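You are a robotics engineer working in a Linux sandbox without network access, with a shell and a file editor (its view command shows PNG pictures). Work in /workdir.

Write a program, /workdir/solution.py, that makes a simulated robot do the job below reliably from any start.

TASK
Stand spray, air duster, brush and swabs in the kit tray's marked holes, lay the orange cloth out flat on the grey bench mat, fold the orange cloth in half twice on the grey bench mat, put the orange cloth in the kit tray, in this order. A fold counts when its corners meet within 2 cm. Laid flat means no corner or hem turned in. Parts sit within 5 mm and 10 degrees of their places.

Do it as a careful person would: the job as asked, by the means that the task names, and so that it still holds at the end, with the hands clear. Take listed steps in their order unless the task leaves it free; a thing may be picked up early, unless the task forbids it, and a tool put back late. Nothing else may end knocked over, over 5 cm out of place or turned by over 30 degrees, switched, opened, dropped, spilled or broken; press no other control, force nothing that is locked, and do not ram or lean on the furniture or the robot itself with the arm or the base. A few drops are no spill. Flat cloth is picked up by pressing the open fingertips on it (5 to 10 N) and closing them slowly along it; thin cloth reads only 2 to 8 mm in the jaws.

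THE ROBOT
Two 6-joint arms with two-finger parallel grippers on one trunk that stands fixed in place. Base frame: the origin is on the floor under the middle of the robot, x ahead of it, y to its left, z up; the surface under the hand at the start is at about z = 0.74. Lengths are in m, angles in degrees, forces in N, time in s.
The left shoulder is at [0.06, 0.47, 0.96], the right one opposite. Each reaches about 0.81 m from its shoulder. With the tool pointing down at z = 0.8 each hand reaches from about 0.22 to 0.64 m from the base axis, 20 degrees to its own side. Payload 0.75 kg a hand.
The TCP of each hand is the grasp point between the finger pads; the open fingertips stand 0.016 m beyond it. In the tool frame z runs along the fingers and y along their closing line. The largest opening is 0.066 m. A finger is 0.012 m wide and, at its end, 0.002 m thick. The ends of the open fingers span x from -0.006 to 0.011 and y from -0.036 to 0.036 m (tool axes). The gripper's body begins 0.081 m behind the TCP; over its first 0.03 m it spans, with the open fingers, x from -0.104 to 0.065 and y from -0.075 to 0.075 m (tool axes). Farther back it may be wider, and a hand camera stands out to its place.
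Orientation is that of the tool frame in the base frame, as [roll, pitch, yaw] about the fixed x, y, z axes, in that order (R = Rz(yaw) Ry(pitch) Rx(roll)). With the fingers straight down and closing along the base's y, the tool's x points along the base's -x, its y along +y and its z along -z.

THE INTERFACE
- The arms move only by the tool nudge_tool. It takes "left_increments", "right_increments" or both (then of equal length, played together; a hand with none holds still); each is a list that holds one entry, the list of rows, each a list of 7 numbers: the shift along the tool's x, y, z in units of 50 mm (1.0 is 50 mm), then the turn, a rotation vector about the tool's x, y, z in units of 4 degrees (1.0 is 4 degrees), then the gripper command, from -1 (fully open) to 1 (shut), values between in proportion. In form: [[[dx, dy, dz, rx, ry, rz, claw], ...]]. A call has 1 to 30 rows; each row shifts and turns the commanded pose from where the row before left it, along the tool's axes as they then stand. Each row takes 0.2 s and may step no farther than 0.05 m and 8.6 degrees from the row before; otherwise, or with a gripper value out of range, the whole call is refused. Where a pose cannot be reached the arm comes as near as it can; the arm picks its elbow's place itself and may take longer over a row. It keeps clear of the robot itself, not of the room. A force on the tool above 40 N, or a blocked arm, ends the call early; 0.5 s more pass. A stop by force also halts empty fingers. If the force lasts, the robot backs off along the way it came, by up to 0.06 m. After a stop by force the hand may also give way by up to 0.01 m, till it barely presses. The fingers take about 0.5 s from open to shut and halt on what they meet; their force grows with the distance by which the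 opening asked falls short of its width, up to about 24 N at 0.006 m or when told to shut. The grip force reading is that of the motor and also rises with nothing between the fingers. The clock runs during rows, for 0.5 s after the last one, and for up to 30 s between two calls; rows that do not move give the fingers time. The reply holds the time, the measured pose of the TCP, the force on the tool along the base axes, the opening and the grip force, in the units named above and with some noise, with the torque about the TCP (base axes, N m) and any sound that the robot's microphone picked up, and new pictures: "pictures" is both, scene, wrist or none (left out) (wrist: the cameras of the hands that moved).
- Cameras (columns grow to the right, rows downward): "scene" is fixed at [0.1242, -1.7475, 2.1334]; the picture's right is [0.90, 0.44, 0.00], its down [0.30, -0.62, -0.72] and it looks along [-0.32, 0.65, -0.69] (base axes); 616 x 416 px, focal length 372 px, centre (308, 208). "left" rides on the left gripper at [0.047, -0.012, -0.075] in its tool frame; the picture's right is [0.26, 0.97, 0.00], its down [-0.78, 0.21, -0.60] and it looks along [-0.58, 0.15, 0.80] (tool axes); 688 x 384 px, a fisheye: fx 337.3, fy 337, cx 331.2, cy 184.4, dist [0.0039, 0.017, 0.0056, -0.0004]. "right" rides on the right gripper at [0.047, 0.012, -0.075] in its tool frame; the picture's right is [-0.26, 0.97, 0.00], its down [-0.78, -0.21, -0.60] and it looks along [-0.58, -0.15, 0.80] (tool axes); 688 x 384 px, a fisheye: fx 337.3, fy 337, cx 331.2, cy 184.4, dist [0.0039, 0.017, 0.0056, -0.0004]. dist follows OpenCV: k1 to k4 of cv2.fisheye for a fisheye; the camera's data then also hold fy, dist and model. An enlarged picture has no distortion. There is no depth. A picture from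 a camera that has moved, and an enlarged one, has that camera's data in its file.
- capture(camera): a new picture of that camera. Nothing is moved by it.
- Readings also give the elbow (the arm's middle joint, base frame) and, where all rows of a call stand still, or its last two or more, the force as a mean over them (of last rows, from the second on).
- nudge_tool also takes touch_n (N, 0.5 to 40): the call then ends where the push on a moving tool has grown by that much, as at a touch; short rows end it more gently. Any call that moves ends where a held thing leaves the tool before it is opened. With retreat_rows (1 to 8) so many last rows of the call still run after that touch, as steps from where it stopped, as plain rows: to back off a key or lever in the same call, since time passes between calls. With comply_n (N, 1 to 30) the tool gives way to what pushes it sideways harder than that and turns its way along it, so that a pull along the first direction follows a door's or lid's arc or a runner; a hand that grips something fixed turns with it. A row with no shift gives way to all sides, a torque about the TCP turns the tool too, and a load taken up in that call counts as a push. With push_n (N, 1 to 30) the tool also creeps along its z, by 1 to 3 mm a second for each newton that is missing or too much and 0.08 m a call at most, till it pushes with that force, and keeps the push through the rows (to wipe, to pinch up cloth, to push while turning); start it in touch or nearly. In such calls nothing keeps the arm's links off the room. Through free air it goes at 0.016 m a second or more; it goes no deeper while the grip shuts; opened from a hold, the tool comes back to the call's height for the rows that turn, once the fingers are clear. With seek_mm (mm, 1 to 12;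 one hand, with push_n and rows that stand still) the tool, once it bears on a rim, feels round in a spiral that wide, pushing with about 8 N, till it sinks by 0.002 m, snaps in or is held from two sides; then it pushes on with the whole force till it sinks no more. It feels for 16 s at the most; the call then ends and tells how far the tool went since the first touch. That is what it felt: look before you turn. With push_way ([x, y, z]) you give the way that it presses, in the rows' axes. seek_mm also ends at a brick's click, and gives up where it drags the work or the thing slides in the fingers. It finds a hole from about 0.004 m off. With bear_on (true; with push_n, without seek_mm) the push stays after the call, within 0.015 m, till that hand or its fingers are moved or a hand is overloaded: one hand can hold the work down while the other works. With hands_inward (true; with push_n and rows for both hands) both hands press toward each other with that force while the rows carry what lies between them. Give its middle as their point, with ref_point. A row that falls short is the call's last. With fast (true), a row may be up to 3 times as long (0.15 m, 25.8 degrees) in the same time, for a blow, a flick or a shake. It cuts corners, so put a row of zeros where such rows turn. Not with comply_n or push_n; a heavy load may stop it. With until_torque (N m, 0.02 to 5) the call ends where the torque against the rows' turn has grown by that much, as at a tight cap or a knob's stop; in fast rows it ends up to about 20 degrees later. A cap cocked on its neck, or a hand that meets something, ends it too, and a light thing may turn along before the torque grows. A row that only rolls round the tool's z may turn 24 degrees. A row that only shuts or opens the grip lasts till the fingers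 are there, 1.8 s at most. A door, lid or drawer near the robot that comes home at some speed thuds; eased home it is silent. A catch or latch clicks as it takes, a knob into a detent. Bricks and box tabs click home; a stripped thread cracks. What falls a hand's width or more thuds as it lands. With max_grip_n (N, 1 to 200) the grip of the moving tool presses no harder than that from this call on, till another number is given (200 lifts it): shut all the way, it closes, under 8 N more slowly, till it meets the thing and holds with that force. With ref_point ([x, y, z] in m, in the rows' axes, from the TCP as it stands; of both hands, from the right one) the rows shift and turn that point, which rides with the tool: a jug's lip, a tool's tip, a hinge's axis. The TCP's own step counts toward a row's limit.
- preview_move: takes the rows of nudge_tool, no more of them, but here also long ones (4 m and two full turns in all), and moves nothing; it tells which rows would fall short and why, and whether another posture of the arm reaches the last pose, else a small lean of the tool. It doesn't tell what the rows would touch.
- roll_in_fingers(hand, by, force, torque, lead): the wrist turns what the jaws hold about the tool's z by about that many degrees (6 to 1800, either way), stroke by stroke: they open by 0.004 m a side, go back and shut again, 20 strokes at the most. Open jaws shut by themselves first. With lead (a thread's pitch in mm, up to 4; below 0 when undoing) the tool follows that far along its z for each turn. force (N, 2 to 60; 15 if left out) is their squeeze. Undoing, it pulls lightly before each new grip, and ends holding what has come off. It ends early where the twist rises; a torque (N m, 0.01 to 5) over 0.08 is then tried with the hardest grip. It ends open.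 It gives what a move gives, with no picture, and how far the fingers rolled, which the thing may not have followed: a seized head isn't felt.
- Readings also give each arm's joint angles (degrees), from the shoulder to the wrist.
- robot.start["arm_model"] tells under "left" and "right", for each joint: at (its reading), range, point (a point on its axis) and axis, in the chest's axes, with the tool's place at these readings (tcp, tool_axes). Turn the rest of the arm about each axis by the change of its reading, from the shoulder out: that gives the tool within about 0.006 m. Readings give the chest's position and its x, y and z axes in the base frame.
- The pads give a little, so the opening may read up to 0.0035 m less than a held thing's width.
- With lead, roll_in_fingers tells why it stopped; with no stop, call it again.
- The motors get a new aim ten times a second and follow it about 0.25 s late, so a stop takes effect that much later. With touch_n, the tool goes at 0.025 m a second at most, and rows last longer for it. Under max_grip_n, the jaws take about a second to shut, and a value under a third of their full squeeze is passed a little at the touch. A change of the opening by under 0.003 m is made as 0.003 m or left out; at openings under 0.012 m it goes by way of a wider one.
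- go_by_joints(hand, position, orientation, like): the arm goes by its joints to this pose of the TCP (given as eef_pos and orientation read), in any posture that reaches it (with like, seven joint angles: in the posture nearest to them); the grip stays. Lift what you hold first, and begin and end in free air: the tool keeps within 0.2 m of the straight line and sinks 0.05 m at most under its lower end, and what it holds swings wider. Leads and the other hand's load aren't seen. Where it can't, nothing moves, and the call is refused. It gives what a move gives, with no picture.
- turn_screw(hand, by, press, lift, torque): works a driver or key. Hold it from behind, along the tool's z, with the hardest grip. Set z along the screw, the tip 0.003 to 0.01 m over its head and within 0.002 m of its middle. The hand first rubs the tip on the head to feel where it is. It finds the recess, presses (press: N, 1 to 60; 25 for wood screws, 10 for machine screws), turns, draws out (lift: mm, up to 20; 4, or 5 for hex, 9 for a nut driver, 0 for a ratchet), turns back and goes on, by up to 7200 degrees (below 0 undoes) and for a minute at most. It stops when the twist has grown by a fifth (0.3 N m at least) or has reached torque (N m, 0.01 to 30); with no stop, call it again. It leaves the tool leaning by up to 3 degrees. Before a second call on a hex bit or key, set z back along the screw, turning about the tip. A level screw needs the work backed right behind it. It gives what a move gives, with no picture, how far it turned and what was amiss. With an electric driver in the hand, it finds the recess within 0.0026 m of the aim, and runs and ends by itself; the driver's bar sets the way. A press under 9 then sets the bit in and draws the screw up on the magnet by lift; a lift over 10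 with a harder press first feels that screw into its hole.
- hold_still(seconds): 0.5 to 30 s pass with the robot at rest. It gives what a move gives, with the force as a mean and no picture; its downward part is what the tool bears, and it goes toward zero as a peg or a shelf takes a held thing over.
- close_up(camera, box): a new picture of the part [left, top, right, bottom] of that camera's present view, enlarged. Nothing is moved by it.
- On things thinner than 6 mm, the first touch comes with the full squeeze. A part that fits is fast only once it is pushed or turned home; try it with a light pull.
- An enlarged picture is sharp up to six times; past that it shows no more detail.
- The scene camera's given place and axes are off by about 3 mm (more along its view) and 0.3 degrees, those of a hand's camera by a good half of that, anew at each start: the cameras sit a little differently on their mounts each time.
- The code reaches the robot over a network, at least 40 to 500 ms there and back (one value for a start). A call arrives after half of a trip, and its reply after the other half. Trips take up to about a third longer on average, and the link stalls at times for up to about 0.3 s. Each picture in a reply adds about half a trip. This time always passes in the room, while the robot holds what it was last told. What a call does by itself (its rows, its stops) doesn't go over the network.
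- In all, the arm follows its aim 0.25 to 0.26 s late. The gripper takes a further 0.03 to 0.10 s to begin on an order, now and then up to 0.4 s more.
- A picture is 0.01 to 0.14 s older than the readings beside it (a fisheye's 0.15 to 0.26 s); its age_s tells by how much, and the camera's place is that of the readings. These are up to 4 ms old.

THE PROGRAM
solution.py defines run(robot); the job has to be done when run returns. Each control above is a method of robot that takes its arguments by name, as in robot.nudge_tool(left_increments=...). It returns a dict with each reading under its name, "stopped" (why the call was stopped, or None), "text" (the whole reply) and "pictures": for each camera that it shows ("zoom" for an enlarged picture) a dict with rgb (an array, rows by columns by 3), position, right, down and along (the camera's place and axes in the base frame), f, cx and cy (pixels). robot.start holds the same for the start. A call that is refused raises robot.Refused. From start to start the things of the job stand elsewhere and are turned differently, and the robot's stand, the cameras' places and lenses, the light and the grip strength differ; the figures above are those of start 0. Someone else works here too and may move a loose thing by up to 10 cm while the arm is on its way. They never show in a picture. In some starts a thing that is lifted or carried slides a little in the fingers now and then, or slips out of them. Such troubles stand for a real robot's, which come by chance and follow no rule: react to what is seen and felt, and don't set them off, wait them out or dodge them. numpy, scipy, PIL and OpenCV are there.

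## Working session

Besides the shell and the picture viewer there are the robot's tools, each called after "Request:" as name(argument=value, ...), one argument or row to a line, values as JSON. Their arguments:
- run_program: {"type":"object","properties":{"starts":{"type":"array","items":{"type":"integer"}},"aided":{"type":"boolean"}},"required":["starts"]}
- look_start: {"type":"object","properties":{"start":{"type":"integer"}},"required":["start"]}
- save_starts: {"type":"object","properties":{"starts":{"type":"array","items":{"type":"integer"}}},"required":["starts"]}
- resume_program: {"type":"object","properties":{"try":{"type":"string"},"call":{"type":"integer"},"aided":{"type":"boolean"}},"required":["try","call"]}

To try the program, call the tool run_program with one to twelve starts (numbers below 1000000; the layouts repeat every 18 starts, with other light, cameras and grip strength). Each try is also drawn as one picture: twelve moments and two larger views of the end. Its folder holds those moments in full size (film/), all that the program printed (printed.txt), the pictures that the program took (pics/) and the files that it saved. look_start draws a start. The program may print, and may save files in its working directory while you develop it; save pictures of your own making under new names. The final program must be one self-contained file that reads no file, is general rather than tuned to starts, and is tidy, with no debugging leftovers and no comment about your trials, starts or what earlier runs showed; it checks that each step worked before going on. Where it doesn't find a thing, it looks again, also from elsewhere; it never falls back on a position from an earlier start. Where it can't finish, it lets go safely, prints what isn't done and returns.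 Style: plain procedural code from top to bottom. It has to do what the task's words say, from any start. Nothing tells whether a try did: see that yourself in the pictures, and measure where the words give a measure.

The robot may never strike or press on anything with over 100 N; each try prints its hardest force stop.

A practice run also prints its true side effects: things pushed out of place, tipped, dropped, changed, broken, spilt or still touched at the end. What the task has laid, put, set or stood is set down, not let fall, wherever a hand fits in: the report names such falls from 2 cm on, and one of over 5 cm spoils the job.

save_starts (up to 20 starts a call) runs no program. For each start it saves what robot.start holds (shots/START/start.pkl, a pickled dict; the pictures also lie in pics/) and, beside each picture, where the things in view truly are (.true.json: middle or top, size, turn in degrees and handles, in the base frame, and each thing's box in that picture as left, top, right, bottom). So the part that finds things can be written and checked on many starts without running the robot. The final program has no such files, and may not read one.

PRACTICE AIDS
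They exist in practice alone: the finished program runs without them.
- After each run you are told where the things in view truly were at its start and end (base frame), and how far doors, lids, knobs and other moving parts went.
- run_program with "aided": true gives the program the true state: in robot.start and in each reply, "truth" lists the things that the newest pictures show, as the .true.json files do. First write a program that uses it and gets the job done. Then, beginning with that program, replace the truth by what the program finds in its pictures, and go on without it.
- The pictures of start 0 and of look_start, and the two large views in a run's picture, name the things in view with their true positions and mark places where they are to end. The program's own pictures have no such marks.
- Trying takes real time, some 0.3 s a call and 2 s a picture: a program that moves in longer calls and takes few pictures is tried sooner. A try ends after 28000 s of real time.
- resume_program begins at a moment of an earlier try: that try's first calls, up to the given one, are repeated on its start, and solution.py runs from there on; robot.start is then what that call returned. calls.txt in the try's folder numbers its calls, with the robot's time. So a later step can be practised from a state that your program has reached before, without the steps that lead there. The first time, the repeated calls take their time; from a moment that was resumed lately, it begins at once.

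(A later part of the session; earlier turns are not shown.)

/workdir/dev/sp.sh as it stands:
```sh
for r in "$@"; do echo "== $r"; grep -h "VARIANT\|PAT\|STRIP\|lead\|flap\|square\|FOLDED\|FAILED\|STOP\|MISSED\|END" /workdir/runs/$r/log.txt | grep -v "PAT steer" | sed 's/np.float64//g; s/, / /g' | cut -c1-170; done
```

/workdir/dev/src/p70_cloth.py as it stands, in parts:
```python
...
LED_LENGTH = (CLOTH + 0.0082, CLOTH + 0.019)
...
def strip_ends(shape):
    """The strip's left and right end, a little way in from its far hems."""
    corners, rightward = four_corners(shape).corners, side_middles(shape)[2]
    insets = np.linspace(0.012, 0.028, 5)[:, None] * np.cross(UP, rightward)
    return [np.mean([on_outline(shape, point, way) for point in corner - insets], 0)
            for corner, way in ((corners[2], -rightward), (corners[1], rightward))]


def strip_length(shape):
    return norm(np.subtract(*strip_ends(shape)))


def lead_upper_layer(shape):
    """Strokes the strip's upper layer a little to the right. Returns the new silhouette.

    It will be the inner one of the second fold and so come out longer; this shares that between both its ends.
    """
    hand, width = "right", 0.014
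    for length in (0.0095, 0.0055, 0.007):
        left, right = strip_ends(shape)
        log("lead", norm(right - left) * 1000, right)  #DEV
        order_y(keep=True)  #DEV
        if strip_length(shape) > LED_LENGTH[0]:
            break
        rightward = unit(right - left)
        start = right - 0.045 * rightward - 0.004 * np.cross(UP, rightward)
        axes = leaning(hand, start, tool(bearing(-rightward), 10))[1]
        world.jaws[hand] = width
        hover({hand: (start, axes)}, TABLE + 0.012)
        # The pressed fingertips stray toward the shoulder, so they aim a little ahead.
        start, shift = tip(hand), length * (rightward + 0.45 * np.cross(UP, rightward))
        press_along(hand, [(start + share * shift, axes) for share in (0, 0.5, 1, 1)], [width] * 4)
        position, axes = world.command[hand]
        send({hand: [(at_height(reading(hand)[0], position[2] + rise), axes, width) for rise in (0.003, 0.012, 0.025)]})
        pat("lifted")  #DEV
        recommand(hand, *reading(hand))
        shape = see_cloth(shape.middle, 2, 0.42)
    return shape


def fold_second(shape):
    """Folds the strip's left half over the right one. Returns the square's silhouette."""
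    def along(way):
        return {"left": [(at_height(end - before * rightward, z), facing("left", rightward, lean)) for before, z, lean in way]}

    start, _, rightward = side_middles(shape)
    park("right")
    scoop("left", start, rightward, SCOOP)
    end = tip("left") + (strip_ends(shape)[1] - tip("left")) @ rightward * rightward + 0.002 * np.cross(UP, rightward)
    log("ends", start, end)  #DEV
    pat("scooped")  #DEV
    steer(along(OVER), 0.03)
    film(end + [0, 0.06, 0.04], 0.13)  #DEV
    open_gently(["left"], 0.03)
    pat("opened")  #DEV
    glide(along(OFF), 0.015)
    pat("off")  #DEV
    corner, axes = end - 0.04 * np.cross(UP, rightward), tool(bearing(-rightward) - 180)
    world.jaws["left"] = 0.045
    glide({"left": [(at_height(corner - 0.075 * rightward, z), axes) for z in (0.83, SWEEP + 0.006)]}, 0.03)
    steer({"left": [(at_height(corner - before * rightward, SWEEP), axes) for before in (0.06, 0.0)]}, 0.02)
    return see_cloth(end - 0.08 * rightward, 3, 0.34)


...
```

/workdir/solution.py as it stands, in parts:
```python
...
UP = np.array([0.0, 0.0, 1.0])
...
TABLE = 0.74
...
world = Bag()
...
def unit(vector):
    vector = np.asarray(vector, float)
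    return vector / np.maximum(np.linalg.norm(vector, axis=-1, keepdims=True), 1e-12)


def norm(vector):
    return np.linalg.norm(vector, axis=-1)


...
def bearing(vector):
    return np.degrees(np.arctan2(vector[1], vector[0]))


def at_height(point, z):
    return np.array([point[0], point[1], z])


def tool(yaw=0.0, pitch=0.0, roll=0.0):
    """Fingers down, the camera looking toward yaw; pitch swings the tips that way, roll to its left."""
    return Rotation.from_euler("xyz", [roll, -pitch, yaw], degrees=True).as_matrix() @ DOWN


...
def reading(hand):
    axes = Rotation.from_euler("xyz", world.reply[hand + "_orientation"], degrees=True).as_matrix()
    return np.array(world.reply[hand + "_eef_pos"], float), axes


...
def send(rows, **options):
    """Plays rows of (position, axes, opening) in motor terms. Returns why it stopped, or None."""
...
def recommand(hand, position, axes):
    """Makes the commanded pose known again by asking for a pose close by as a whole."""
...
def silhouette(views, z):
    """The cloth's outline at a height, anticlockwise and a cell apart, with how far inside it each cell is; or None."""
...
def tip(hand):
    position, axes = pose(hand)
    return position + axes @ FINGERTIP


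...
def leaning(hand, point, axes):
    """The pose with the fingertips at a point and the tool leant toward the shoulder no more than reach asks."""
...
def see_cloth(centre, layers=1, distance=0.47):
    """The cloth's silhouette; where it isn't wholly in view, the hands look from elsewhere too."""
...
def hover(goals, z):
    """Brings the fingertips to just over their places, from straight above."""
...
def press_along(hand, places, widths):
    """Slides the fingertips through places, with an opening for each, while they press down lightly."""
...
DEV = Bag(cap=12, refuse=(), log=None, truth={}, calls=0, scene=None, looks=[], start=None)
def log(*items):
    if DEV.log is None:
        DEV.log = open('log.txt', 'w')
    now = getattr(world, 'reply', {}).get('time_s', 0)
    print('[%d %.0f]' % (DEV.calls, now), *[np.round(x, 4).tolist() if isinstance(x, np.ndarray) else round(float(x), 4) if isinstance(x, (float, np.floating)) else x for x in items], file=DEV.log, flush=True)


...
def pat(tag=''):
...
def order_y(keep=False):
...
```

```bash
cd /workdir; for r in 128_start11 128_start10 128_start8 128_start1; do grep -h "PAT press\|PAT lifted\|STRIP\|TEXT" runs/$r/log.txt | sed 's/np.float64//g; s/, / /g' | awk '/STRIP/{f=1} f' | head -16 | cut -c1-190; echo; done
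```

```text
[423 590] STRIP upper-lower right [4 0 5] left [3 -1 8] ORDER [1 2 3 0]
[423 590] STRIP upper-lower right [4 0 5] left [3 -1 8] ORDER [1 2 3 0]
[427 601] PAT press 6.0 K [464 223 747] x [2 6 -2 -5] y [-158 -156 157 158] z [3 11 11 3] SPREAD 316 0.51 0.766 tips [[339 318 1056] [447 108 749]]
[428 603] PAT press 4.3 K [464 223 747] x [1 6 -2 -5] y [-159 -156 157 158] z [3 12 11 3] SPREAD 316 0.51 0.766 tips [[339 318 1057] [446 108 749]]
[429 605] PAT press 3.5 K [464 221 748] x [1 4 0 -5] y [-157 -156 154 160] z [3 16 11 3] SPREAD 317 0.51 0.766 tips [[339 318 1057] [444 104 750]]
[430 608] PAT press 5.7 K [464 221 748] x [1 4 0 -5] y [-157 -157 154 160] z [3 16 11 3] SPREAD 317 0.52 0.766 tips [[339 318 1058] [444 103 750]]
[431 609] PAT lifted K [464 219 747] x [2 3 1 -5] y [-156 -161 154 162] z [3 10 11 3] SPREAD 322 0.52 0.766 tips [[339 318 1058] [444 101 751]]
[435 616] STRIP upper-lower right [-13 -14 4] left [11 -18 8] ORDER [1 2 3 0]
[440 627] PAT press 1.0 K [459 213 746] x [1 -12 11 0] y [-151 -165 149 167] z [3 7 11 3] SPREAD 332 0.5 0.765 tips [[347 377 761] [318 -300 1018]]
[441 630] PAT press 10.3 K [459 213 746] x [1 -12 11 0] y [-151 -165 149 167] z [3 7 11 3] SPREAD 332 0.5 0.765 tips [[351 374 761] [318 -300 1018]]
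[442 632] PAT press 13.2 K [459 213 746] x [1 -12 11 0] y [-151 -165 149 167] z [3 7 11 3] SPREAD 332 0.5 0.766 tips [[359 354 761] [318 -301 1018]]
[443 634] PAT press 1.4 K [460 212 746] x [0 -13 11 2] y [-150 -164 148 166] z [3 7 11 3] SPREAD 330 0.49 0.765 tips [[380 344 760] [318 -301 1018]]
[444 636] PAT press 5.0 K [460 212 746] x [0 -13 11 2] y [-150 -164 148 167] z [3 7 11 3] SPREAD 331 0.49 0.765 tips [[385 344 752] [318 -301 1018]]
[445 638] PAT press 5.0 K [460 212 746] x [0 -13 11 2] y [-150 -164 148 167] z [3 7 11 3] SPREAD 331 0.49 0.765 tips [[388 343 743] [318 -301 1018]]
[594 863] STRIP upper-lower right [7 0 7] left [6 1 5] ORDER [2 3 0 1]
[594 863] STRIP upper-lower right [7 0 7] left [6 1 5] ORDER [2 3 0 1]

[361 453] STRIP upper-lower right [7 -5 6] left [3 -2 5] ORDER [1 2 3 0]
[361 453] STRIP upper-lower right [7 -5 6] left [3 -2 5] ORDER [1 2 3 0]
[365 463] PAT press 4.7 K [467 114 746] x [-2 5 0 -3] y [-155 -158 156 158] z [3 12 8 3] SPREAD 315 0.52 0.761 tips [[352 226 1055] [450 -1 745]]
[366 466] PAT press 4.7 K [466 114 747] x [-2 4 0 -3] y [-155 -158 156 158] z [3 14 8 3] SPREAD 315 0.52 0.761 tips [[352 226 1055] [448 -3 745]]
[367 468] PAT press 6.2 K [467 110 748] x [-2 0 6 -3] y [-152 -159 150 161] z [3 18 6 3] SPREAD 320 0.51 0.761 tips [[352 226 1056] [444 -11 745]]
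[368 471] PAT press 4.3 K [467 109 746] x [-2 0 6 -4] y [-150 -162 150 163] z [3 14 6 3] SPREAD 325 0.51 0.761 tips [[352 225 1056] [448 -16 746]]
[369 473] PAT lifted K [466 107 744] x [-3 -3 8 -3] y [-150 -164 150 165] z [3 6 6 3] SPREAD 329 0.51 0.76 tips [[352 225 1056] [445 -19 752]]
[373 479] STRIP upper-lower right [-8 -15 4] left [11 -15 3] ORDER [1 2 3 0]
[378 490] PAT press 9.8 K [464 106 745] x [-1 -9 10 -1] y [-150 -165 150 165] z [3 7 6 3] SPREAD 330 0.51 0.766 tips [[357 272 763] [320 -300 1017]]
[379 492] PAT press -0.1 K [464 106 745] x [-1 -9 10 -1] y [-150 -165 150 165] z [3 7 6 3] SPREAD 330 0.51 0.766 tips [[358 262 764] [320 -300 1017]]
[380 494] PAT press 2.0 K [464 106 745] x [-1 -9 10 -1] y [-150 -165 150 165] z [3 7 6 3] SPREAD 330 0.51 0.767 tips [[377 251 764] [320 -300 1017]]
[381 497] PAT press 2.1 K [464 106 745] x [-1 -9 10 -1] y [-150 -165 150 165] z [3 7 6 3] SPREAD 330 0.51 0.767 tips [[390 243 763] [320 -300 1017]]
[382 499] PAT press 11.0 K [464 106 745] x [0 -8 10 -2] y [-150 -165 150 165] z [3 7 6 3] SPREAD 330 0.51 0.767 tips [[395 242 755] [320 -300 1017]]
[383 502] PAT press 0.2 K [463 107 745] x [0 -8 9 -2] y [-150 -165 151 165] z [3 7 6 3] SPREAD 330 0.5 0.77 tips [[398 233 746] [320 -301 1017]]
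[423 560] PAT press 8.9 K [462 -50 752] x [2 -6 5 -1] y [7 -8 -2 4] z [3 4 18 23] SPREAD 16 0.25 0.772 tips [[319 300 1017] [351 -39 764]]
[424 562] PAT press 1.1 K [462 -50 752] x [2 -6 5 -1] y [7 -8 -2 4] z [3 4 18 23] SPREAD 16 0.25 0.772 tips [[319 300 1017] [355 -28 767]]

[305 539] STRIP upper-lower right [0 -3 5] left [3 1 9] ORDER [1 2 3 0]
[305 539] STRIP upper-lower right [0 -3 5] left [3 1 9] ORDER [1 2 3 0]
[309 550] PAT press 6.4 K [465 82 746] x [-2 -2 3 0] y [-156 -158 158 157] z [3 8 12 3] SPREAD 316 0.51 0.763 tips [[355 197 1057] [442 -33 744]]
[310 553] PAT press 4.5 K [465 82 746] x [-2 -2 3 0] y [-156 -158 158 157] z [3 8 12 3] SPREAD 316 0.51 0.763 tips [[355 197 1057] [441 -34 744]]
[311 555] PAT press 4.9 K [465 81 747] x [-2 -2 4 0] y [-156 -159 157 157] z [3 9 12 3] SPREAD 316 0.51 0.763 tips [[355 197 1058] [441 -35 744]]
[312 558] PAT press 3.5 K [465 79 747] x [-2 -4 6 0] y [-154 -160 155 159] z [3 8 13 3] SPREAD 319 0.51 0.766 tips [[355 197 1058] [440 -39 744]]
[313 560] PAT lifted K [465 79 746] x [-2 -4 7 0] y [-154 -162 156 160] z [3 7 13 3] SPREAD 321 0.51 0.765 tips [[355 197 1058] [437 -43 750]]
[317 566] STRIP upper-lower right [-2 -8 6] left [7 -5 10] ORDER [1 2 3 0]
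[321 577] PAT press 6.5 K [465 79 747] x [-3 -3 7 0] y [-155 -159 154 159] z [3 8 13 3] SPREAD 318 0.51 0.765 tips [[349 197 1056] [439 -37 743]]
[322 580] PAT press 3.9 K [465 79 747] x [-3 -3 7 0] y [-155 -159 154 159] z [3 8 13 3] SPREAD 318 0.51 0.765 tips [[349 197 1056] [438 -38 744]]
[323 582] PAT press 5.3 K [465 78 747] x [-3 -5 8 0] y [-153 -161 154 161] z [3 9 13 3] SPREAD 322 0.51 0.766 tips [[349 197 1056] [436 -44 744]]
[324 585] PAT press 3.0 K [465 75 748] x [-4 -6 11 -1] y [-150 -164 151 164] z [3 11 13 3] SPREAD 328 0.51 0.765 tips [[348 197 1056] [436 -49 744]]
[325 586] PAT lifted K [465 72 746] x [-4 -8 12 0] y [-150 -166 150 166] z [3 6 13 3] SPREAD 332 0.51 0.766 tips [[348 197 1056] [432 -55 750]]
[329 592] STRIP upper-lower right [-5 -15 4] left [12 -16 10] ORDER [1 2 3 0]
[334 606] PAT press 8.6 K [465 73 746] x [-4 -9 12 0] y [-150 -165 150 166] z [3 7 13 3] SPREAD 331 0.51 0.766 tips [[362 240 765] [317 -301 1017]]
[335 608] PAT press 2.2 K [465 73 746] x [-4 -9 12 0] y [-150 -165 150 166] z [3 7 13 3] SPREAD 331 0.51 0.766 tips [[364 238 765] [317 -301 1017]]

[293 384] STRIP upper-lower right [7 -7 4] left [4 -3 4] ORDER [1 2 3 0]
[293 384] STRIP upper-lower right [7 -7 4] left [4 -3 4] ORDER [1 2 3 0]
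[297 394] PAT press 6.9 K [464 120 746] x [-7 1 5 1] y [-154 -160 155 158] z [3 11 7 3] SPREAD 318 0.51 0.758 tips [[350 231 1059] [444 4 745]]
[298 396] PAT press 5.5 K [464 120 746] x [-6 1 5 1] y [-154 -160 155 158] z [3 11 7 3] SPREAD 318 0.51 0.758 tips [[350 231 1060] [443 3 745]]
[299 399] PAT press 5.1 K [463 119 747] x [-6 -2 6 1] y [-152 -160 152 160] z [3 17 6 3] SPREAD 320 0.51 0.759 tips [[350 231 1060] [440 -3 745]]
[300 401] PAT press 4.0 K [463 118 747] x [-7 -2 7 2] y [-152 -160 152 161] z [3 16 6 3] SPREAD 321 0.51 0.759 tips [[350 231 1060] [440 -3 745]]
[301 402] PAT lifted K [463 117 745] x [-6 -2 7 2] y [-151 -163 153 162] z [3 8 6 3] SPREAD 325 0.51 0.759 tips [[350 231 1060] [435 -9 750]]
[305 408] STRIP upper-lower right [4 -12 3] left [6 -11 3] ORDER [1 2 3 0]
[310 419] PAT press 9.3 K [462 115 744] x [-8 -4 9 3] y [-152 -164 153 164] z [3 6 6 3] SPREAD 328 0.51 0.759 tips [[353 279 765] [319 -300 1017]]
[311 421] PAT press 0.5 K [462 115 744] x [-8 -4 9 3] y [-152 -164 153 164] z [3 6 6 3] SPREAD 328 0.51 0.759 tips [[357 275 766] [319 -300 1017]]
[312 423] PAT press 1.2 K [462 115 744] x [-8 -4 9 3] y [-152 -164 153 164] z [3 6 6 3] SPREAD 328 0.51 0.761 tips [[370 254 767] [319 -300 1017]]
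[313 426] PAT press 1.8 K [462 115 744] x [-8 -4 9 3] y [-152 -164 153 164] z [3 6 6 3] SPREAD 328 0.51 0.765 tips [[388 250 765] [319 -300 1017]]
[314 428] PAT press 4.3 K [462 115 744] x [-8 -4 9 3] y [-152 -164 153 164] z [3 6 6 3] SPREAD 328 0.51 0.766 tips [[391 249 756] [319 -300 1017]]
[315 431] PAT press 6.4 K [460 115 745] x [-6 -2 7 1] y [-153 -165 154 164] z [3 6 6 4] SPREAD 328 0.5 0.771 tips [[392 241 747] [319 -300 1017]]
[355 500] PAT press 3.4 K [458 -41 754] x [-4 0 4 1] y [3 -9 0 6] z [3 6 23 26] SPREAD 14 0.27 0.771 tips [[319 299 1017] [343 -29 764]]
[356 502] PAT press 3.3 K [458 -41 754] x [-4 0 4 1] y [3 -9 0 6] z [3 6 23 26] SPREAD 14 0.27 0.771 tips [[319 299 1017] [347 -18 767]]
```

```bash
cd /workdir; python3 - <<'EOF'
p='dev/src/p70_cloth.py'; s=open(p).read()
old=s[s.index('def lead_upper_layer(shape):'):s.index('def fold_second(shape):')]
new='''def nudge_layer(point, way, length):
    """Slides the cloth's top layer a short way under the right hand's fingertips."""
    hand, width, ahead = "right", 0.014, np.cross(UP, way)
    axes = leaning(hand, point, tool(bearing(-way), 10))[1]
    world.jaws[hand] = width
    hover({hand: (point, axes)}, TABLE + 0.012)
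    press_along(hand, [(tip(hand), axes)], [width])
    # The fingertips stray toward the shoulder, both as they press and as they rise, so they aim a little ahead.
    start, gone = tip(hand), 0.0
    for _ in range(10):
        press_along(hand, [(start + (gone + 0.004) * (way + 0.35 * ahead), axes)], [width])
        gone = (tip(hand) - start) @ way
        if gone > length:
            break
    position, axes = at_height(reading(hand)[0], world.command[hand][0][2]), world.command[hand][1]
    send({hand: [(position + rise * (UP + 0.15 * ahead), axes, width) for rise in (0.004, 0.012, 0.025, 0.04, 0.06)]})
    pat("lifted")  #DEV
    recommand(hand, *reading(hand))


def lead_upper_layer(shape):
    """Gives the strip's upper layer a small lead to the right. Returns the new silhouette.

    It will be the inner one of the second fold and so come out longer; this shares that between both its ends.
    """
    for length in (0.008, 0.003, 0.005):
        left, right = strip_ends(shape)
        log("lead", norm(right - left) * 1000, right)  #DEV
        order_y(keep=True)  #DEV
        if strip_length(shape) > LED_LENGTH[0]:
            break
        rightward = unit(right - left)
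        nudge_layer(right - 0.045 * rightward - 0.004 * np.cross(UP, rightward), rightward, length)
        shape = see_cloth(shape.middle, 2, 0.42)
    return shape


'''
s=s.replace(old,new)
open(p,'w').write(s)
EOF
python3 dev/build.py solution.py
```

```text
(no output)
```

Request:
run_program(
  starts=[11,15,12,7,9,3,5,13],
  aided=true,
)

```text
start 11: the program ran to its end; ended at 825 s after 555 calls; force stops 0; side effects: none; picture: runs/129_start11/film.png
truly, at the start (base frame, m): screen spray bottle middle [0.29, 0.302, 0.795], turned -54.0 degrees; air duster can middle [0.367, 0.264, 0.802], turned 29.0 degrees; keyboard brush middle [0.23, 0.274, 0.788], turned -114.0 degrees; swab tube middle [0.468, 0.357, 0.783], turned -91.0 degrees; orange cloth middle [0.372, 0.11, 0.762], its own corners [[0.272, 0.152, 0.75], [0.363, 0.085, 0.743], [0.35, 0.027, 0.777], [0.44, 0.232, 0.742]], 30% lying open; grey bench mat top [0.484, 0.052, 0.74], turned -90.0 degrees; kit tray top [0.315, -0.19, 0.744], turned -90.0 degrees; kit tray middle [0.355, -0.19, 0.757], turned -90.0 degrees; key cap middle [0.355, -0.427, 0.757], turned -90.0 degrees
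truly, at the end (base frame, m): screen spray bottle middle [0.472, -0.111, 0.799], turned 148.0 degrees; air duster can middle [0.472, -0.168, 0.806], turned -134.0 degrees; keyboard brush middle [0.47, -0.222, 0.792], turned -127.0 degrees; swab tube middle [0.472, -0.269, 0.787], turned -177.0 degrees; orange cloth middle [0.31, -0.196, 0.758], its own corners [[0.386, -0.256, 0.765], [0.384, -0.262, 0.748], [0.383, -0.275, 0.751], [0.384, -0.278, 0.761]], 26% lying open; grey bench mat top [0.484, 0.052, 0.74], turned -90.0 degrees; kit tray top [0.315, -0.19, 0.744], turned -90.0 degrees; key cap middle [0.315, -0.427, 0.757], turned -90.0 degrees; key cap middle [0.355, -0.427, 0.757], turned -90.0 degrees; key cap middle [0.275, -0.427, 0.757], turned 0.0 degrees; key cap middle [0.395, -0.427, 0.757], turned -90.0 degrees; kit tray middle [0.355, -0.19, 0.757], turned -90.0 degrees; key cap middle [0.315, -0.465, 0.757], turned -90.0 degrees; key cap middle [0.355, -0.465, 0.757], turned 0.0 degrees; key cap middle [0.435, -0.427, 0.757], turned -90.0 degrees; key cap middle [0.275, -0.465, 0.757], turned -90.0 degrees

start 15: the program ran to its end; ended at 1342 s after 745 calls; force stops 0; side effects: none; picture: runs/129_start15/film.png
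truly, at the start (base frame, m): screen spray bottle middle [0.586, 0.384, 0.795], turned 99.0 degrees; air duster can middle [0.646, 0.276, 0.802], turned -20.0 degrees; keyboard brush middle [0.421, 0.257, 0.788], turned -70.0 degrees; swab tube middle [0.287, 0.373, 0.783], turned 10.0 degrees; orange cloth middle [0.393, 0.093, 0.761], its own corners [[0.308, 0.158, 0.745], [0.378, 0.067, 0.743], [0.352, 0.034, 0.775], [0.463, 0.199, 0.743]], 29% lying open; grey bench mat top [0.534, 0.052, 0.74], turned -90.0 degrees; kit tray top [0.365, -0.19, 0.744], turned -90.0 degrees; kit tray middle [0.405, -0.19, 0.757], turned -90.0 degrees; key cap middle [0.325, -0.427, 0.757], turned 0.0 degrees; key cap middle [0.365, -0.427, 0.757], turned -90.0 degrees; key cap middle [0.405, -0.427, 0.757], turned -90.0 degrees; key cap middle [0.445, -0.427, 0.757], turned -90.0 degrees; key cap middle [0.325, -0.465, 0.757], turned -90.0 degrees; key cap middle [0.365, -0.465, 0.757], turned -90.0 degrees
truly, at the end (base frame, m): screen spray bottle middle [0.522, -0.112, 0.799], turned -69.0 degrees; air duster can middle [0.523, -0.167, 0.806], turned -87.0 degrees; keyboard brush middle [0.522, -0.221, 0.792], turned 114.0 degrees; swab tube middle [0.521, -0.269, 0.787], turned -71.0 degrees; orange cloth middle [0.365, -0.2, 0.76], its own corners [[0.434, -0.273, 0.755], [0.442, -0.271, 0.77], [0.442, -0.255, 0.776], [0.419, -0.27, 0.751]], 25% lying open; grey bench mat top [0.534, 0.052, 0.74], turned -90.0 degrees; kit tray top [0.365, -0.19, 0.744], turned -90.0 degrees; key cap middle [0.325, -0.427, 0.757], turned 0.0 degrees; key cap middle [0.365, -0.427, 0.757], turned -90.0 degrees; key cap middle [0.405, -0.427, 0.757], turned -90.0 degrees; key cap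 middle [0.325, -0.465, 0.757], turned -90.0 degrees; key cap middle [0.365, -0.465, 0.757], turned -90.0 degrees; key cap middle [0.445, -0.427, 0.757], turned -90.0 degrees; key cap middle [0.405, -0.465, 0.757], turned 0.0 degrees; kit tray middle [0.405, -0.19, 0.757], turned -90.0 degrees; key cap middle [0.325, -0.503, 0.757], turned -90.0 degrees

start 12: the program ran to its end; ended at 549 s after 371 calls; force stops 1, the hardest at 45 N; side effects: none; picture: runs/129_start12/film.png
truly, at the start (base frame, m): screen spray bottle middle [0.428, 0.122, 0.795], turned -157.0 degrees; air duster can middle [0.564, 0.149, 0.802], turned 89.0 degrees; keyboard brush middle [0.396, 0.191, 0.788], turned -76.0 degrees; swab tube middle [0.319, 0.071, 0.783], turned 22.0 degrees; orange cloth middle [0.421, -0.092, 0.76], its own corners [[0.321, -0.07, 0.767], [0.424, -0.109, 0.743], [0.498, -0.231, 0.743], [0.48, 0.042, 0.743]], 36% lying open; grey bench mat top [0.534, -0.148, 0.74], turned -90.0 degrees; kit tray top [0.365, -0.39, 0.744], turned -90.0 degrees; kit tray middle [0.405, -0.39, 0.757], turned -90.0 degrees
truly, at the end (base frame, m): screen spray bottle middle [0.521, -0.313, 0.799], turned -140.0 degrees; air duster can middle [0.522, -0.366, 0.806], turned -26.0 degrees; keyboard brush middle [0.52, -0.42, 0.792], turned 40.0 degrees; swab tube middle [0.522, -0.468, 0.787], turned 33.0 degrees; orange cloth middle [0.362, -0.397, 0.758], its own corners [[0.443, -0.443, 0.77], [0.433, -0.467, 0.747], [0.434, -0.482, 0.749], [0.441, -0.477, 0.759]], 26% lying open; grey bench mat top [0.534, -0.148, 0.74], turned -90.0 degrees; kit tray top [0.365, -0.39, 0.744], turned -90.0 degrees; kit tray middle [0.405, -0.39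, 0.757], turned -90.0 degrees; key cap middle [0.325, -0.627, 0.757], turned 0.0 degrees; key cap middle [0.365, -0.627, 0.757], turned -90.0 degrees; key cap middle [0.405, -0.627, 0.757], turned -90.0 degrees; key cap middle [0.445, -0.627, 0.757], turned -90.0 degrees

start 7: the program ran to its end; ended at 704 s after 461 calls; force stops 0; side effects: none; picture: runs/129_start7/film.png
truly, at the start (base frame, m): screen spray bottle middle [0.363, 0.187, 0.795], turned -124.0 degrees; air duster can middle [0.335, 0.271, 0.802], turned -105.0 degrees; keyboard brush middle [0.296, 0.125, 0.788], turned -62.0 degrees; swab tube middle [0.485, 0.272, 0.783], turned -114.0 degrees; orange cloth middle [0.461, -0.021, 0.76], its own corners [[0.362, -0.011, 0.766], [0.455, -0.037, 0.743], [0.509, -0.158, 0.743], [0.508, 0.126, 0.743]], 35% lying open; grey bench mat top [0.584, -0.048, 0.74], turned -90.0 degrees; kit tray top [0.415, -0.29, 0.744], turned -90.0 degrees; kit tray middle [0.455, -0.29, 0.757], turned -90.0 degrees
truly, at the end (base frame, m): screen spray bottle middle [0.573, -0.211, 0.799], turned -162.0 degrees; air duster can middle [0.572, -0.269, 0.806], turned 65.0 degrees; keyboard brush middle [0.571, -0.322, 0.792], turned -52.0 degrees; swab tube middle [0.572, -0.37, 0.787], turned -121.0 degrees; orange cloth middle [0.406, -0.302, 0.759], its own corners [[0.476, -0.373, 0.768], [0.478, -0.371, 0.747], [0.473, -0.389, 0.749], [0.482, -0.381, 0.76]], 25% lying open; grey bench mat top [0.584, -0.048, 0.74], turned -90.0 degrees; kit tray top [0.415, -0.29, 0.744], turned -90.0 degrees; kit tray middle [0.455, -0.29, 0.757], turned -90.0 degrees; key cap middle [0.375, -0.527, 0.757], turned 0.0 degrees; key cap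 middle [0.415, -0.527, 0.757], turned -90.0 degrees; key cap middle [0.455, -0.527, 0.757], turned -90.0 degrees; key cap middle [0.375, -0.565, 0.757], turned -90.0 degrees; key cap middle [0.415, -0.565, 0.757], turned -90.0 degrees; key cap middle [0.495, -0.527, 0.757], turned -90.0 degrees; key cap middle [0.455, -0.565, 0.757], turned 0.0 degrees; key cap middle [0.375, -0.603, 0.757], turned -90.0 degrees

start 9: the program ran to its end; ended at 880 s after 598 calls; force stops 0; side effects: none; picture: runs/129_start9/film.png
truly, at the start (base frame, m): screen spray bottle middle [0.466, 0.182, 0.795], turned -77.0 degrees; air duster can middle [0.426, 0.121, 0.802], turned -93.0 degrees; keyboard brush middle [0.298, 0.14, 0.788], turned -81.0 degrees; swab tube middle [0.715, 0.263, 0.783], turned -104.0 degrees; orange cloth middle [0.527, -0.023, 0.759], its own corners [[0.425, -0.002, 0.769], [0.529, -0.041, 0.743], [0.587, -0.159, 0.743], [0.575, 0.112, 0.743]], 35% lying open; grey bench mat top [0.584, -0.048, 0.74], turned -90.0 degrees; kit tray top [0.415, -0.29, 0.744], turned -90.0 degrees; kit tray middle [0.455, -0.29, 0.757], turned -90.0 degrees
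truly, at the end (base frame, m): screen spray bottle middle [0.571, -0.211, 0.799], turned -11.0 degrees; air duster can middle [0.572, -0.268, 0.806], turned -57.0 degrees; keyboard brush middle [0.572, -0.323, 0.792], turned -75.0 degrees; swab tube middle [0.573, -0.37, 0.787], turned -109.0 degrees; orange cloth middle [0.411, -0.294, 0.759], its own corners [[0.489, -0.362, 0.764], [0.479, -0.36, 0.747], [0.483, -0.375, 0.747], [0.49, -0.37, 0.753]], 26% lying open; grey bench mat top [0.584, -0.048, 0.74], turned -90.0 degrees; kit tray top [0.415, -0.29, 0.744], turned -90.0 degrees; kit tray middle [0.455, -0.29, 0.757], turned -90.0 degrees; key cap middle [0.375, -0.527, 0.757], turned 0.0 degrees; key cap middle [0.415, -0.527, 0.757], turned -90.0 degrees; key cap middle [0.455, -0.527, 0.757], turned -90.0 degrees; key cap middle [0.375, -0.565, 0.757], turned -90.0 degrees; key cap middle [0.415, -0.565, 0.757], turned -90.0 degrees; key cap middle [0.495, -0.527, 0.757], turned -90.0 degrees; key cap middle [0.455, -0.565, 0.757], turned 0.0 degrees; key cap middle [0.375, -0.603, 0.757], turned -90.0 degrees

start 3: the program ran to its end; ended at 774 s after 511 calls; force stops 0; side effects: none; picture: runs/129_start3/film.png
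truly, at the start (base frame, m): screen spray bottle middle [0.25, 0.086, 0.795], turned -34.0 degrees; air duster can middle [0.247, 0.177, 0.802], turned -113.0 degrees; keyboard brush middle [0.245, 0.243, 0.788], turned -92.0 degrees; swab tube middle [0.631, 0.269, 0.783], turned -39.0 degrees; orange cloth middle [0.429, 0.0, 0.76], its own corners [[0.332, 0.03, 0.766], [0.433, -0.022, 0.743], [0.466, -0.143, 0.743], [0.5, 0.121, 0.743]], 32% lying open; grey bench mat top [0.534, -0.048, 0.74], turned -90.0 degrees; kit tray top [0.365, -0.29, 0.744], turned -90.0 degrees; kit tray middle [0.405, -0.29, 0.757], turned -90.0 degrees; key cap middle [0.365, -0.527, 0.757], turned -90.0 degrees; key cap middle [0.405, -0.527, 0.757], turned -90.0 degrees; key cap middle [0.325, -0.527, 0.757], turned 0.0 degrees; key cap middle [0.445, -0.527, 0.757], turned -90.0 degrees
truly, at the end (base frame, m): screen spray bottle middle [0.521, -0.211, 0.799], turned -92.0 degrees; air duster can middle [0.522, -0.267, 0.806], turned -159.0 degrees; keyboard brush middle [0.52, -0.323, 0.792], turned -148.0 degrees; swab tube middle [0.521, -0.368, 0.787], turned -116.0 degrees; orange cloth middle [0.356, -0.299, 0.758], its own corners [[0.433, -0.364, 0.763], [0.434, -0.377, 0.757], [0.424, -0.38, 0.753], [0.434, -0.367, 0.747]], 26% lying open; grey bench mat top [0.534, -0.048, 0.74], turned -90.0 degrees; kit tray top [0.365, -0.29, 0.744], turned -90.0 degrees; kit tray middle [0.405, -0.29, 0.757], turned -90.0 degrees; key cap middle [0.325, -0.527, 0.757], turned 0.0 degrees; key cap middle [0.365, -0.527, 0.757], turned -90.0 degrees; key cap middle [0.405, -0.527, 0.757], turned -90.0 degrees; key cap middle [0.445, -0.527, 0.757], turned -90.0 degrees;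 key cap middle [0.325, -0.565, 0.757], turned -90.0 degrees; key cap middle [0.365, -0.565, 0.757], turned -90.0 degrees; key cap middle [0.405, -0.565, 0.757], turned 0.0 degrees; key cap middle [0.485, -0.527, 0.757], turned -90.0 degrees

start 5: the program ran to its end; ended at 633 s after 469 calls; force stops 0; side effects: none; picture: runs/129_start5/film.png
truly, at the start (base frame, m): screen spray bottle middle [0.263, 0.243, 0.795], turned 3.0 degrees; air duster can middle [0.406, 0.273, 0.802], turned 51.0 degrees; keyboard brush middle [0.341, 0.184, 0.788], turned -61.0 degrees; swab tube middle [0.375, 0.339, 0.783], turned 74.0 degrees; orange cloth middle [0.377, 0.043, 0.76], its own corners [[0.286, 0.101, 0.75], [0.356, 0.019, 0.742], [0.391, -0.102, 0.743], [0.456, 0.156, 0.743]], 34% lying open; grey bench mat top [0.484, 0.002, 0.74], turned -90.0 degrees; kit tray top [0.315, -0.24, 0.744], turned -90.0 degrees; kit tray middle [0.355, -0.24, 0.757], turned -90.0 degrees
truly, at the end (base frame, m): screen spray bottle middle [0.471, -0.163, 0.799], turned -68.0 degrees; air duster can middle [0.472, -0.219, 0.806], turned -10.0 degrees; keyboard brush middle [0.471, -0.273, 0.792], turned -38.0 degrees; swab tube middle [0.471, -0.321, 0.787], turned -24.0 degrees; orange cloth middle [0.311, -0.254, 0.758], its own corners [[0.386, -0.319, 0.766], [0.382, -0.321, 0.747], [0.387, -0.336, 0.747], [0.391, -0.324, 0.763]], 25% lying open; grey bench mat top [0.484, 0.002, 0.74], turned -90.0 degrees; kit tray top [0.315, -0.24, 0.744], turned -90.0 degrees; kit tray middle [0.355, -0.24, 0.757], turned -90.0 degrees; key cap middle [0.315, -0.477, 0.757], turned -90.0 degrees; key cap middle [0.355, -0.477, 0.757], turned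 -90.0 degrees; key cap middle [0.275, -0.477, 0.757], turned 0.0 degrees; key cap middle [0.395, -0.477, 0.757], turned -90.0 degrees; key cap middle [0.435, -0.477, 0.757], turned -90.0 degrees; key cap middle [0.315, -0.515, 0.757], turned -90.0 degrees; key cap middle [0.355, -0.515, 0.757], turned 0.0 degrees; key cap middle [0.275, -0.515, 0.757], turned -90.0 degrees

start 13: the program ran to its end; ended at 619 s after 460 calls; force stops 0; side effects: none; picture: runs/129_start13/film.png
truly, at the start (base frame, m): screen spray bottle middle [0.257, 0.283, 0.795], turned 1.0 degrees; air duster can middle [0.619, 0.26, 0.802], turned 100.0 degrees; keyboard brush middle [0.357, 0.263, 0.788], turned -66.0 degrees; swab tube middle [0.227, 0.191, 0.783], turned 38.0 degrees; orange cloth middle [0.428, -0.023, 0.76], its own corners [[0.327, 0.003, 0.77], [0.427, -0.042, 0.743], [0.493, -0.153, 0.778], [0.482, 0.118, 0.743]], 35% lying open; grey bench mat top [0.484, -0.048, 0.74], turned -90.0 degrees; kit tray top [0.315, -0.29, 0.744], turned -90.0 degrees; kit tray middle [0.355, -0.29, 0.757], turned -90.0 degrees; key cap middle [0.395, -0.527, 0.757], turned -90.0 degrees; key cap middle [0.355, -0.527, 0.757], turned -90.0 degrees; key cap middle [0.435, -0.527, 0.757], turned -90.0 degrees; key cap middle [0.315, -0.527, 0.757], turned -90.0 degrees; key cap middle [0.275, -0.527, 0.757], turned 0.0 degrees
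truly, at the end (base frame, m): screen spray bottle middle [0.472, -0.213, 0.799], turned -61.0 degrees; air duster can middle [0.471, -0.269, 0.806], turned 36.0 degrees; keyboard brush middle [0.47, -0.323, 0.792], turned 20.0 degrees; swab tube middle [0.471, -0.371, 0.787], turned -55.0 degrees; orange cloth middle [0.311, -0.3, 0.759], its own corners [[0.386, -0.366, 0.769], [0.383, -0.368, 0.747], [0.382, -0.382, 0.749], [0.388, -0.377, 0.758]], 25% lying open; grey bench mat top [0.484, -0.048, 0.74], turned -90.0 degrees; kit tray top [0.315, -0.29, 0.744], turned -90.0 degrees; kit tray middle [0.355, -0.29, 0.757], turned -90.0 degrees; key cap middle [0.315, -0.527, 0.757], turned -90.0 degrees; key cap middle [0.275, -0.527, 0.757], turned 0.0 degrees; key cap middle [0.355, -0.527, 0.757], turned -90.0 degrees; key cap middle [0.395, -0.527, 0.757], turned -90.0 degrees; key cap middle [0.435, -0.527, 0.757], turned -90.0 degrees; key cap middle [0.315, -0.565, 0.757], turned -90.0 degrees; key cap middle [0.275, -0.565, 0.757], turned -90.0 degrees; key cap middle [0.355, -0.565, 0.757], turned 0.0 degrees
```

```bash
cd /workdir; for d in runs/129_*; do sh dev/sp.sh $(basename $d) | grep -v "PAT press\|scooped\|STOP\|PAT opened\|PAT off\|square cloth" | uniq | sed 's/tips \[\[[0-9 -]*\]/tip/' | cut -c1-130; done
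```

```text
== 129_start11
[435 624] FOLDED1 True
[435 624] STRIP upper-lower right [4 -1 7] left [5 1 7] ORDER [1 2 3 0]
[435 624] lead 321.5193 [0.4557 0.0613 0.74]
[435 624] STRIP upper-lower right [4 -1 7] left [5 1 7] ORDER [1 2 3 0]
[448 654] PAT lifted K [470 217 747] x [-2 2 5 -4] y [-153 -161 152 162] z [5 12 9 3] SPREAD 322 0.5 0.759 tip [458 94 782]]
[452 661] lead 321.124 [0.454 0.0566 0.74]
[452 661] STRIP upper-lower right [4 -7 7] left [9 -9 6] ORDER [1 2 3 0]
[461 682] PAT lifted K [470 216 747] x [-1 -2 6 -4] y [-152 -163 152 163] z [6 11 9 3] SPREAD 326 0.51 0.76 tip [453 90 779]]
[465 689] lead 323.4618 [0.4497 0.0534 0.74]
[465 689] STRIP upper-lower right [-1 -11 5] left [10 -11 6] ORDER [1 2 3 0]
[503 751] PAT mat K [470 59 752] x [-1 -1 -1 3] y [5 -6 -10 12] z [4 9 16 21] SPREAD 22 0.28 0.771 tip [377 27 972]]
[504 751] square [1.7943 3.6974] -6.4045
[504 751] FOLDED2 True
[504 751] square [1.7943 3.6974] -6.4045
[554 822] PAT end K [378 -269 756] x [0 -1 0 2] y [6 -7 -10 12] z [8 11 21 25] SPREAD 22 0.26 0.785 tip [276 -249 1029]]
[554 822] END
== 129_start12
[280 404] FOLDED1 True
[280 404] STRIP upper-lower right [1 -2 7] left [3 1 5] ORDER [1 2 3 0]
[280 404] lead 323.4462 [0.4502 -0.1101 0.74]
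[280 404] STRIP upper-lower right [1 -2 7] left [3 1 5] ORDER [1 2 3 0]
[319 468] PAT mat K [471 -106 752] x [-5 -3 2 5] y [1 -12 -9 21] z [3 5 15 27] SPREAD 33 0.28 0.77 tip [370 -130 984]]
[320 468] square [2.4344 8.392] -4.5999
[320 468] FOLDED2 True
[320 468] square [2.4344 8.392] -4.5999
[370 546] PAT end K [440 -466 756] x [-5 -4 3 5] y [0 -15 -10 24] z [7 9 19 30] SPREAD 40 0.26 0.786 tip [301 -406 1031]]
[370 546] END
== 129_start13
[358 462] FOLDED1 True
[358 462] STRIP upper-lower right [3 -2 5] left [4 2 5] ORDER [1 2 3 0]
[358 462] lead 322.1326 [0.4493 -0.0466 0.74]
[358 462] STRIP upper-lower right [3 -2 5] left [4 2 5] ORDER [1 2 3 0]
[368 484] PAT lifted K [467 107 745] x [-2 -3 7 -1] y [-153 -164 154 162] z [3 7 8 3] SPREAD 326 0.52 0.768 tip [445 -16 781]]
[372 489] lead 325.156 [0.4449 -0.0545 0.74]
[372 489] STRIP upper-lower right [-1 -11 4] left [8 -8 5] ORDER [1 2 3 0]
[409 547] PAT mat K [467 -49 754] x [-2 -3 6 0] y [4 -7 -1 5] z [3 7 18 28] SPREAD 12 0.27 0.772 tip [374 -75 974]]
[410 547] square [6.2073 11.7533] -0.5386
[410 547] FOLDED2 True
[410 547] square [6.2073 11.7533] -0.5386
[459 616] PAT end K [386 -379 756] x [-2 -3 3 1] y [5 -9 -4 7] z [7 9 18 29] SPREAD 16 0.25 0.78 tip [273 -341 1033]]
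[459 616] END
== 129_start15
[380 608] FOLDED1 True
[380 608] STRIP upper-lower right [7 0 5] left [4 2 5] ORDER [1 2 3 0]
[380 608] lead 319.5155 [0.4522 0.0679 0.74]
[380 608] STRIP upper-lower right [7 0 5] left [4 2 5] ORDER [1 2 3 0]
[393 640] PAT lifted K [467 223 745] x [-3 5 3 -4] y [-155 -160 155 160] z [3 8 5 3] SPREAD 321 0.5 0.758 tip [451 102 778]]
[397 648] lead 323.1282 [0.4535 0.0619 0.74]
[397 648] STRIP upper-lower right [8 -6 5] left [7 -6 2] ORDER [1 2 3 0]
[405 668] PAT lifted K [466 221 745] x [-5 4 5 -3] y [-156 -161 154 162] z [3 8 6 3] SPREAD 323 0.5 0.758 tip [449 97 778]]
[409 675] lead 323.0359 [0.4514 0.06 0.74]
[409 675] STRIP upper-lower right [9 -5 5] left [8 -8 3] ORDER [1 2 3 0]
[420 702] PAT lifted K [467 219 745] x [-6 4 5 -3] y [-156 -160 154 162] z [3 8 6 3] SPREAD 322 0.51 0.758 tip [450 90 777]]
[424 709] STRIP upper-lower right [10 -4 5] left [8 -8 3] ORDER [1 2 3 0]
[628 1138] FOLDED1 True
[628 1138] STRIP upper-lower right [5 -3 7] left [4 2 8] ORDER [3 0 1 2]
[628 1138] lead 319.364 [0.4518 0.07 0.74]
[628 1138] STRIP upper-lower right [5 -3 7] left [4 2 8] ORDER [3 0 1 2]
[640 1167] PAT lifted K [467 225 749] x [-4 1 5 -2] y [-152 -162 154 160] z [5 13 13 5] SPREAD 322 0.49 0.77 tip [451 103 779]]
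[644 1174] lead 323.0282 [0.4515 0.0623 0.74]
[644 1174] STRIP upper-lower right [5 -10 8] left [7 -6 8] ORDER [3 0 1 2]
[652 1194] PAT lifted K [467 224 748] x [-4 2 5 -2] y [-153 -162 154 160] z [4 12 13 5] SPREAD 322 0.49 0.77 tip [451 98 779]]
[656 1202] lead 323.4536 [0.4504 0.0618 0.74]
[656 1202] STRIP upper-lower right [6 -9 8] left [7 -6 8] ORDER [3 0 1 2]
[693 1262] PAT mat K [468 68 752] x [-5 1 3 0] y [3 -7 -4 7] z [3 9 14 21] SPREAD 14 0.25 0.772 tip [383 31 971]]
[694 1262] square [12.5239 3.2778] -2.6127
[694 1262] FOLDED2 True
[694 1262] square [12.5239 3.2778] -2.6127
[744 1339] PAT end K [432 -262 763] x [-15 0 8 8] y [-3 -6 -4 12] z [11 15 30 36] SPREAD 27 0.25 0.789 tip [323 -234 1028]]
[744 1339] END
== 129_start3
[423 630] FOLDED1 True
[423 630] STRIP upper-lower right [-12 -9 7] left [3 -6 4] ORDER [3 2 1 0]
[423 630] lead 325.459 [0.4331 -0.0493 0.74]
[423 630] STRIP upper-lower right [-12 -9 7] left [3 -6 4] ORDER [3 2 1 0]
[461 693] PAT mat K [459 -45 751] x [3 -8 3 2] y [5 -4 -5 5] z [3 9 13 19] SPREAD 14 0.27 0.771 tip [368 -69 984]]
[462 693] square [2.6421 11.144] -4.878
[462 693] FOLDED2 True
[462 693] square [2.6421 11.144] -4.878
[510 771] PAT end K [434 -372 755] x [3 -7 3 2] y [5 -8 -5 8] z [7 13 17 23] SPREAD 18 0.26 0.782 tip [314 -329 1030]]
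[510 771] END
== 129_start5
[362 475] FOLDED1 True
[362 475] STRIP upper-lower right [4 -1 5] left [3 1 5] ORDER [1 2 3 0]
[362 475] lead 321.0849 [0.4487 0.0084 0.74]
[362 475] STRIP upper-lower right [4 -1 5] left [3 1 5] ORDER [1 2 3 0]
[374 502] PAT lifted K [467 159 744] x [-3 1 5 -3] y [-150 -164 150 164] z [3 4 6 3] SPREAD 327 0.5 0.766 tip [454 36 779]]
[378 508] lead 324.995 [0.4482 -0.0033 0.74]
[378 508] STRIP upper-lower right [4 -13 1] left [8 -13 3] ORDER [1 2 3 0]
[416 562] PAT mat K [468 5 752] x [-3 0 6 -2] y [3 -11 2 5] z [3 5 19 22] SPREAD 16 0.27 0.77 tip [381 -23 974]]
[417 562] square [5.9516 1.3789] -3.3775
[417 562] FOLDED2 True
[417 562] square [5.9516 1.3789] -3.3775
[468 630] PAT end K [385 -329 756] x [-4 0 5 0] y [4 -11 1 6] z [7 7 23 26] SPREAD 17 0.25 0.775 tip [275 -294 1032]]
[468 630] END
== 129_start7
[326 464] FOLDED1 True
[326 464] STRIP upper-lower right [4 0 8] left [4 -2 5] ORDER [1 2 3 0]
[326 464] lead 319.5388 [0.4446 -0.0465 0.74]
[326 464] STRIP upper-lower right [4 0 8] left [4 -2 5] ORDER [1 2 3 0]
[340 496] PAT lifted K [463 105 746] x [-4 -1 5 0] y [-158 -158 157 160] z [3 10 8 3] SPREAD 318 0.51 0.769 tip [447 -17 784]]
[344 501] lead 321.1501 [0.4446 -0.0505 0.74]
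[344 501] STRIP upper-lower right [3 0 7] left [5 -2 5] ORDER [1 2 3 0]
[354 524] PAT lifted K [463 101 746] x [-4 -7 10 1] y [-154 -162 153 164] z [3 11 8 3] SPREAD 326 0.51 0.768 tip [440 -21 778]]
[358 529] lead 321.8368 [0.4404 -0.0568 0.74]
[358 529] STRIP upper-lower right [-2 -8 8] left [10 -10 5] ORDER [1 2 3 0]
[369 554] PAT lifted K [463 97 746] x [-5 -11 15 0] y [-151 -166 149 167] z [3 9 8 3] SPREAD 333 0.51 0.775 tip [439 -29 782]]
[373 559] STRIP upper-lower right [-6 -15 6] left [15 -18 5] ORDER [1 2 3 0]
[410 627] PAT mat K [457 -60 753] x [2 -4 4 -1] y [6 -10 -1 5] z [3 6 17 26] SPREAD 17 0.27 0.77 tip [368 -80 974]]
[411 627] square [11.6425 15.4181] -4.1755
[411 627] FOLDED2 True
[411 627] square [11.6425 15.4181] -4.1755
[460 701] PAT end K [475 -388 756] x [1 -4 5 -1] y [7 -10 -3 6] z [7 9 20 28] SPREAD 18 0.25 0.784 tip [356 -329 1029]]
[460 701] END
== 129_start9
[294 389] FOLDED1 True
[294 389] STRIP upper-lower right [2 -5 5] left [2 1 5] ORDER [1 2 3 0]
[294 389] lead 321.6839 [0.4484 -0.0413 0.74]
[294 389] STRIP upper-lower right [2 -5 5] left [2 1 5] ORDER [1 2 3 0]
[306 415] PAT lifted K [465 113 744] x [-3 1 5 -3] y [-153 -162 153 162] z [3 5 7 3] SPREAD 325 0.51 0.757 tip [447 -15 784]]
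[310 420] lead 324.3598 [0.445 -0.0507 0.74]
[310 420] STRIP upper-lower right [4 -10 2] left [8 -10 4] ORDER [1 2 3 0]
[347 477] PAT mat K [468 -39 752] x [-7 -3 1 9] y [-1 -12 -5 17] z [3 6 16 25] SPREAD 31 0.27 0.77 tip [374 -71 975]]
[348 477] square [1.0119 9.8951] -11.3864
[348 477] FOLDED2 False
[348 477] square [1.0119 9.8951] -11.3864
[494 720] FOLDED1 True
[494 720] STRIP upper-lower right [4 -3 5] left [1 -3 14] ORDER [1 2 3 0]
[494 720] lead 323.0273 [0.4502 -0.0406 0.74]
[494 720] STRIP upper-lower right [4 -3 5] left [1 -3 14] ORDER [1 2 3 0]
[507 749] PAT lifted K [467 115 747] x [-4 0 6 -2] y [-153 -163 151 165] z [3 5 17 3] SPREAD 328 0.52 0.767 tip [449 -12 784]]
[511 754] lead 326.5283 [0.4475 -0.0497 0.74]
[511 754] STRIP upper-lower right [4 -10 2] left [8 -14 14] ORDER [1 2 3 0]
[548 809] PAT mat K [467 -49 749] x [-4 0 3 0] y [11 -4 -5 -2] z [3 3 8 21] SPREAD 17 0.27 0.773 tip [380 -69 973]]
[549 809] square [10.2333 6.1149] 3.3367
[549 809] FOLDED2 True
[549 809] square [10.2333 6.1149] 3.3367
[597 878] PAT end K [487 -366 753] x [-6 -2 5 4] y [7 -8 -3 5] z [7 7 13 24] SPREAD 15 0.26 0.785 tip [357 -321 1030]]
[597 878] END
```

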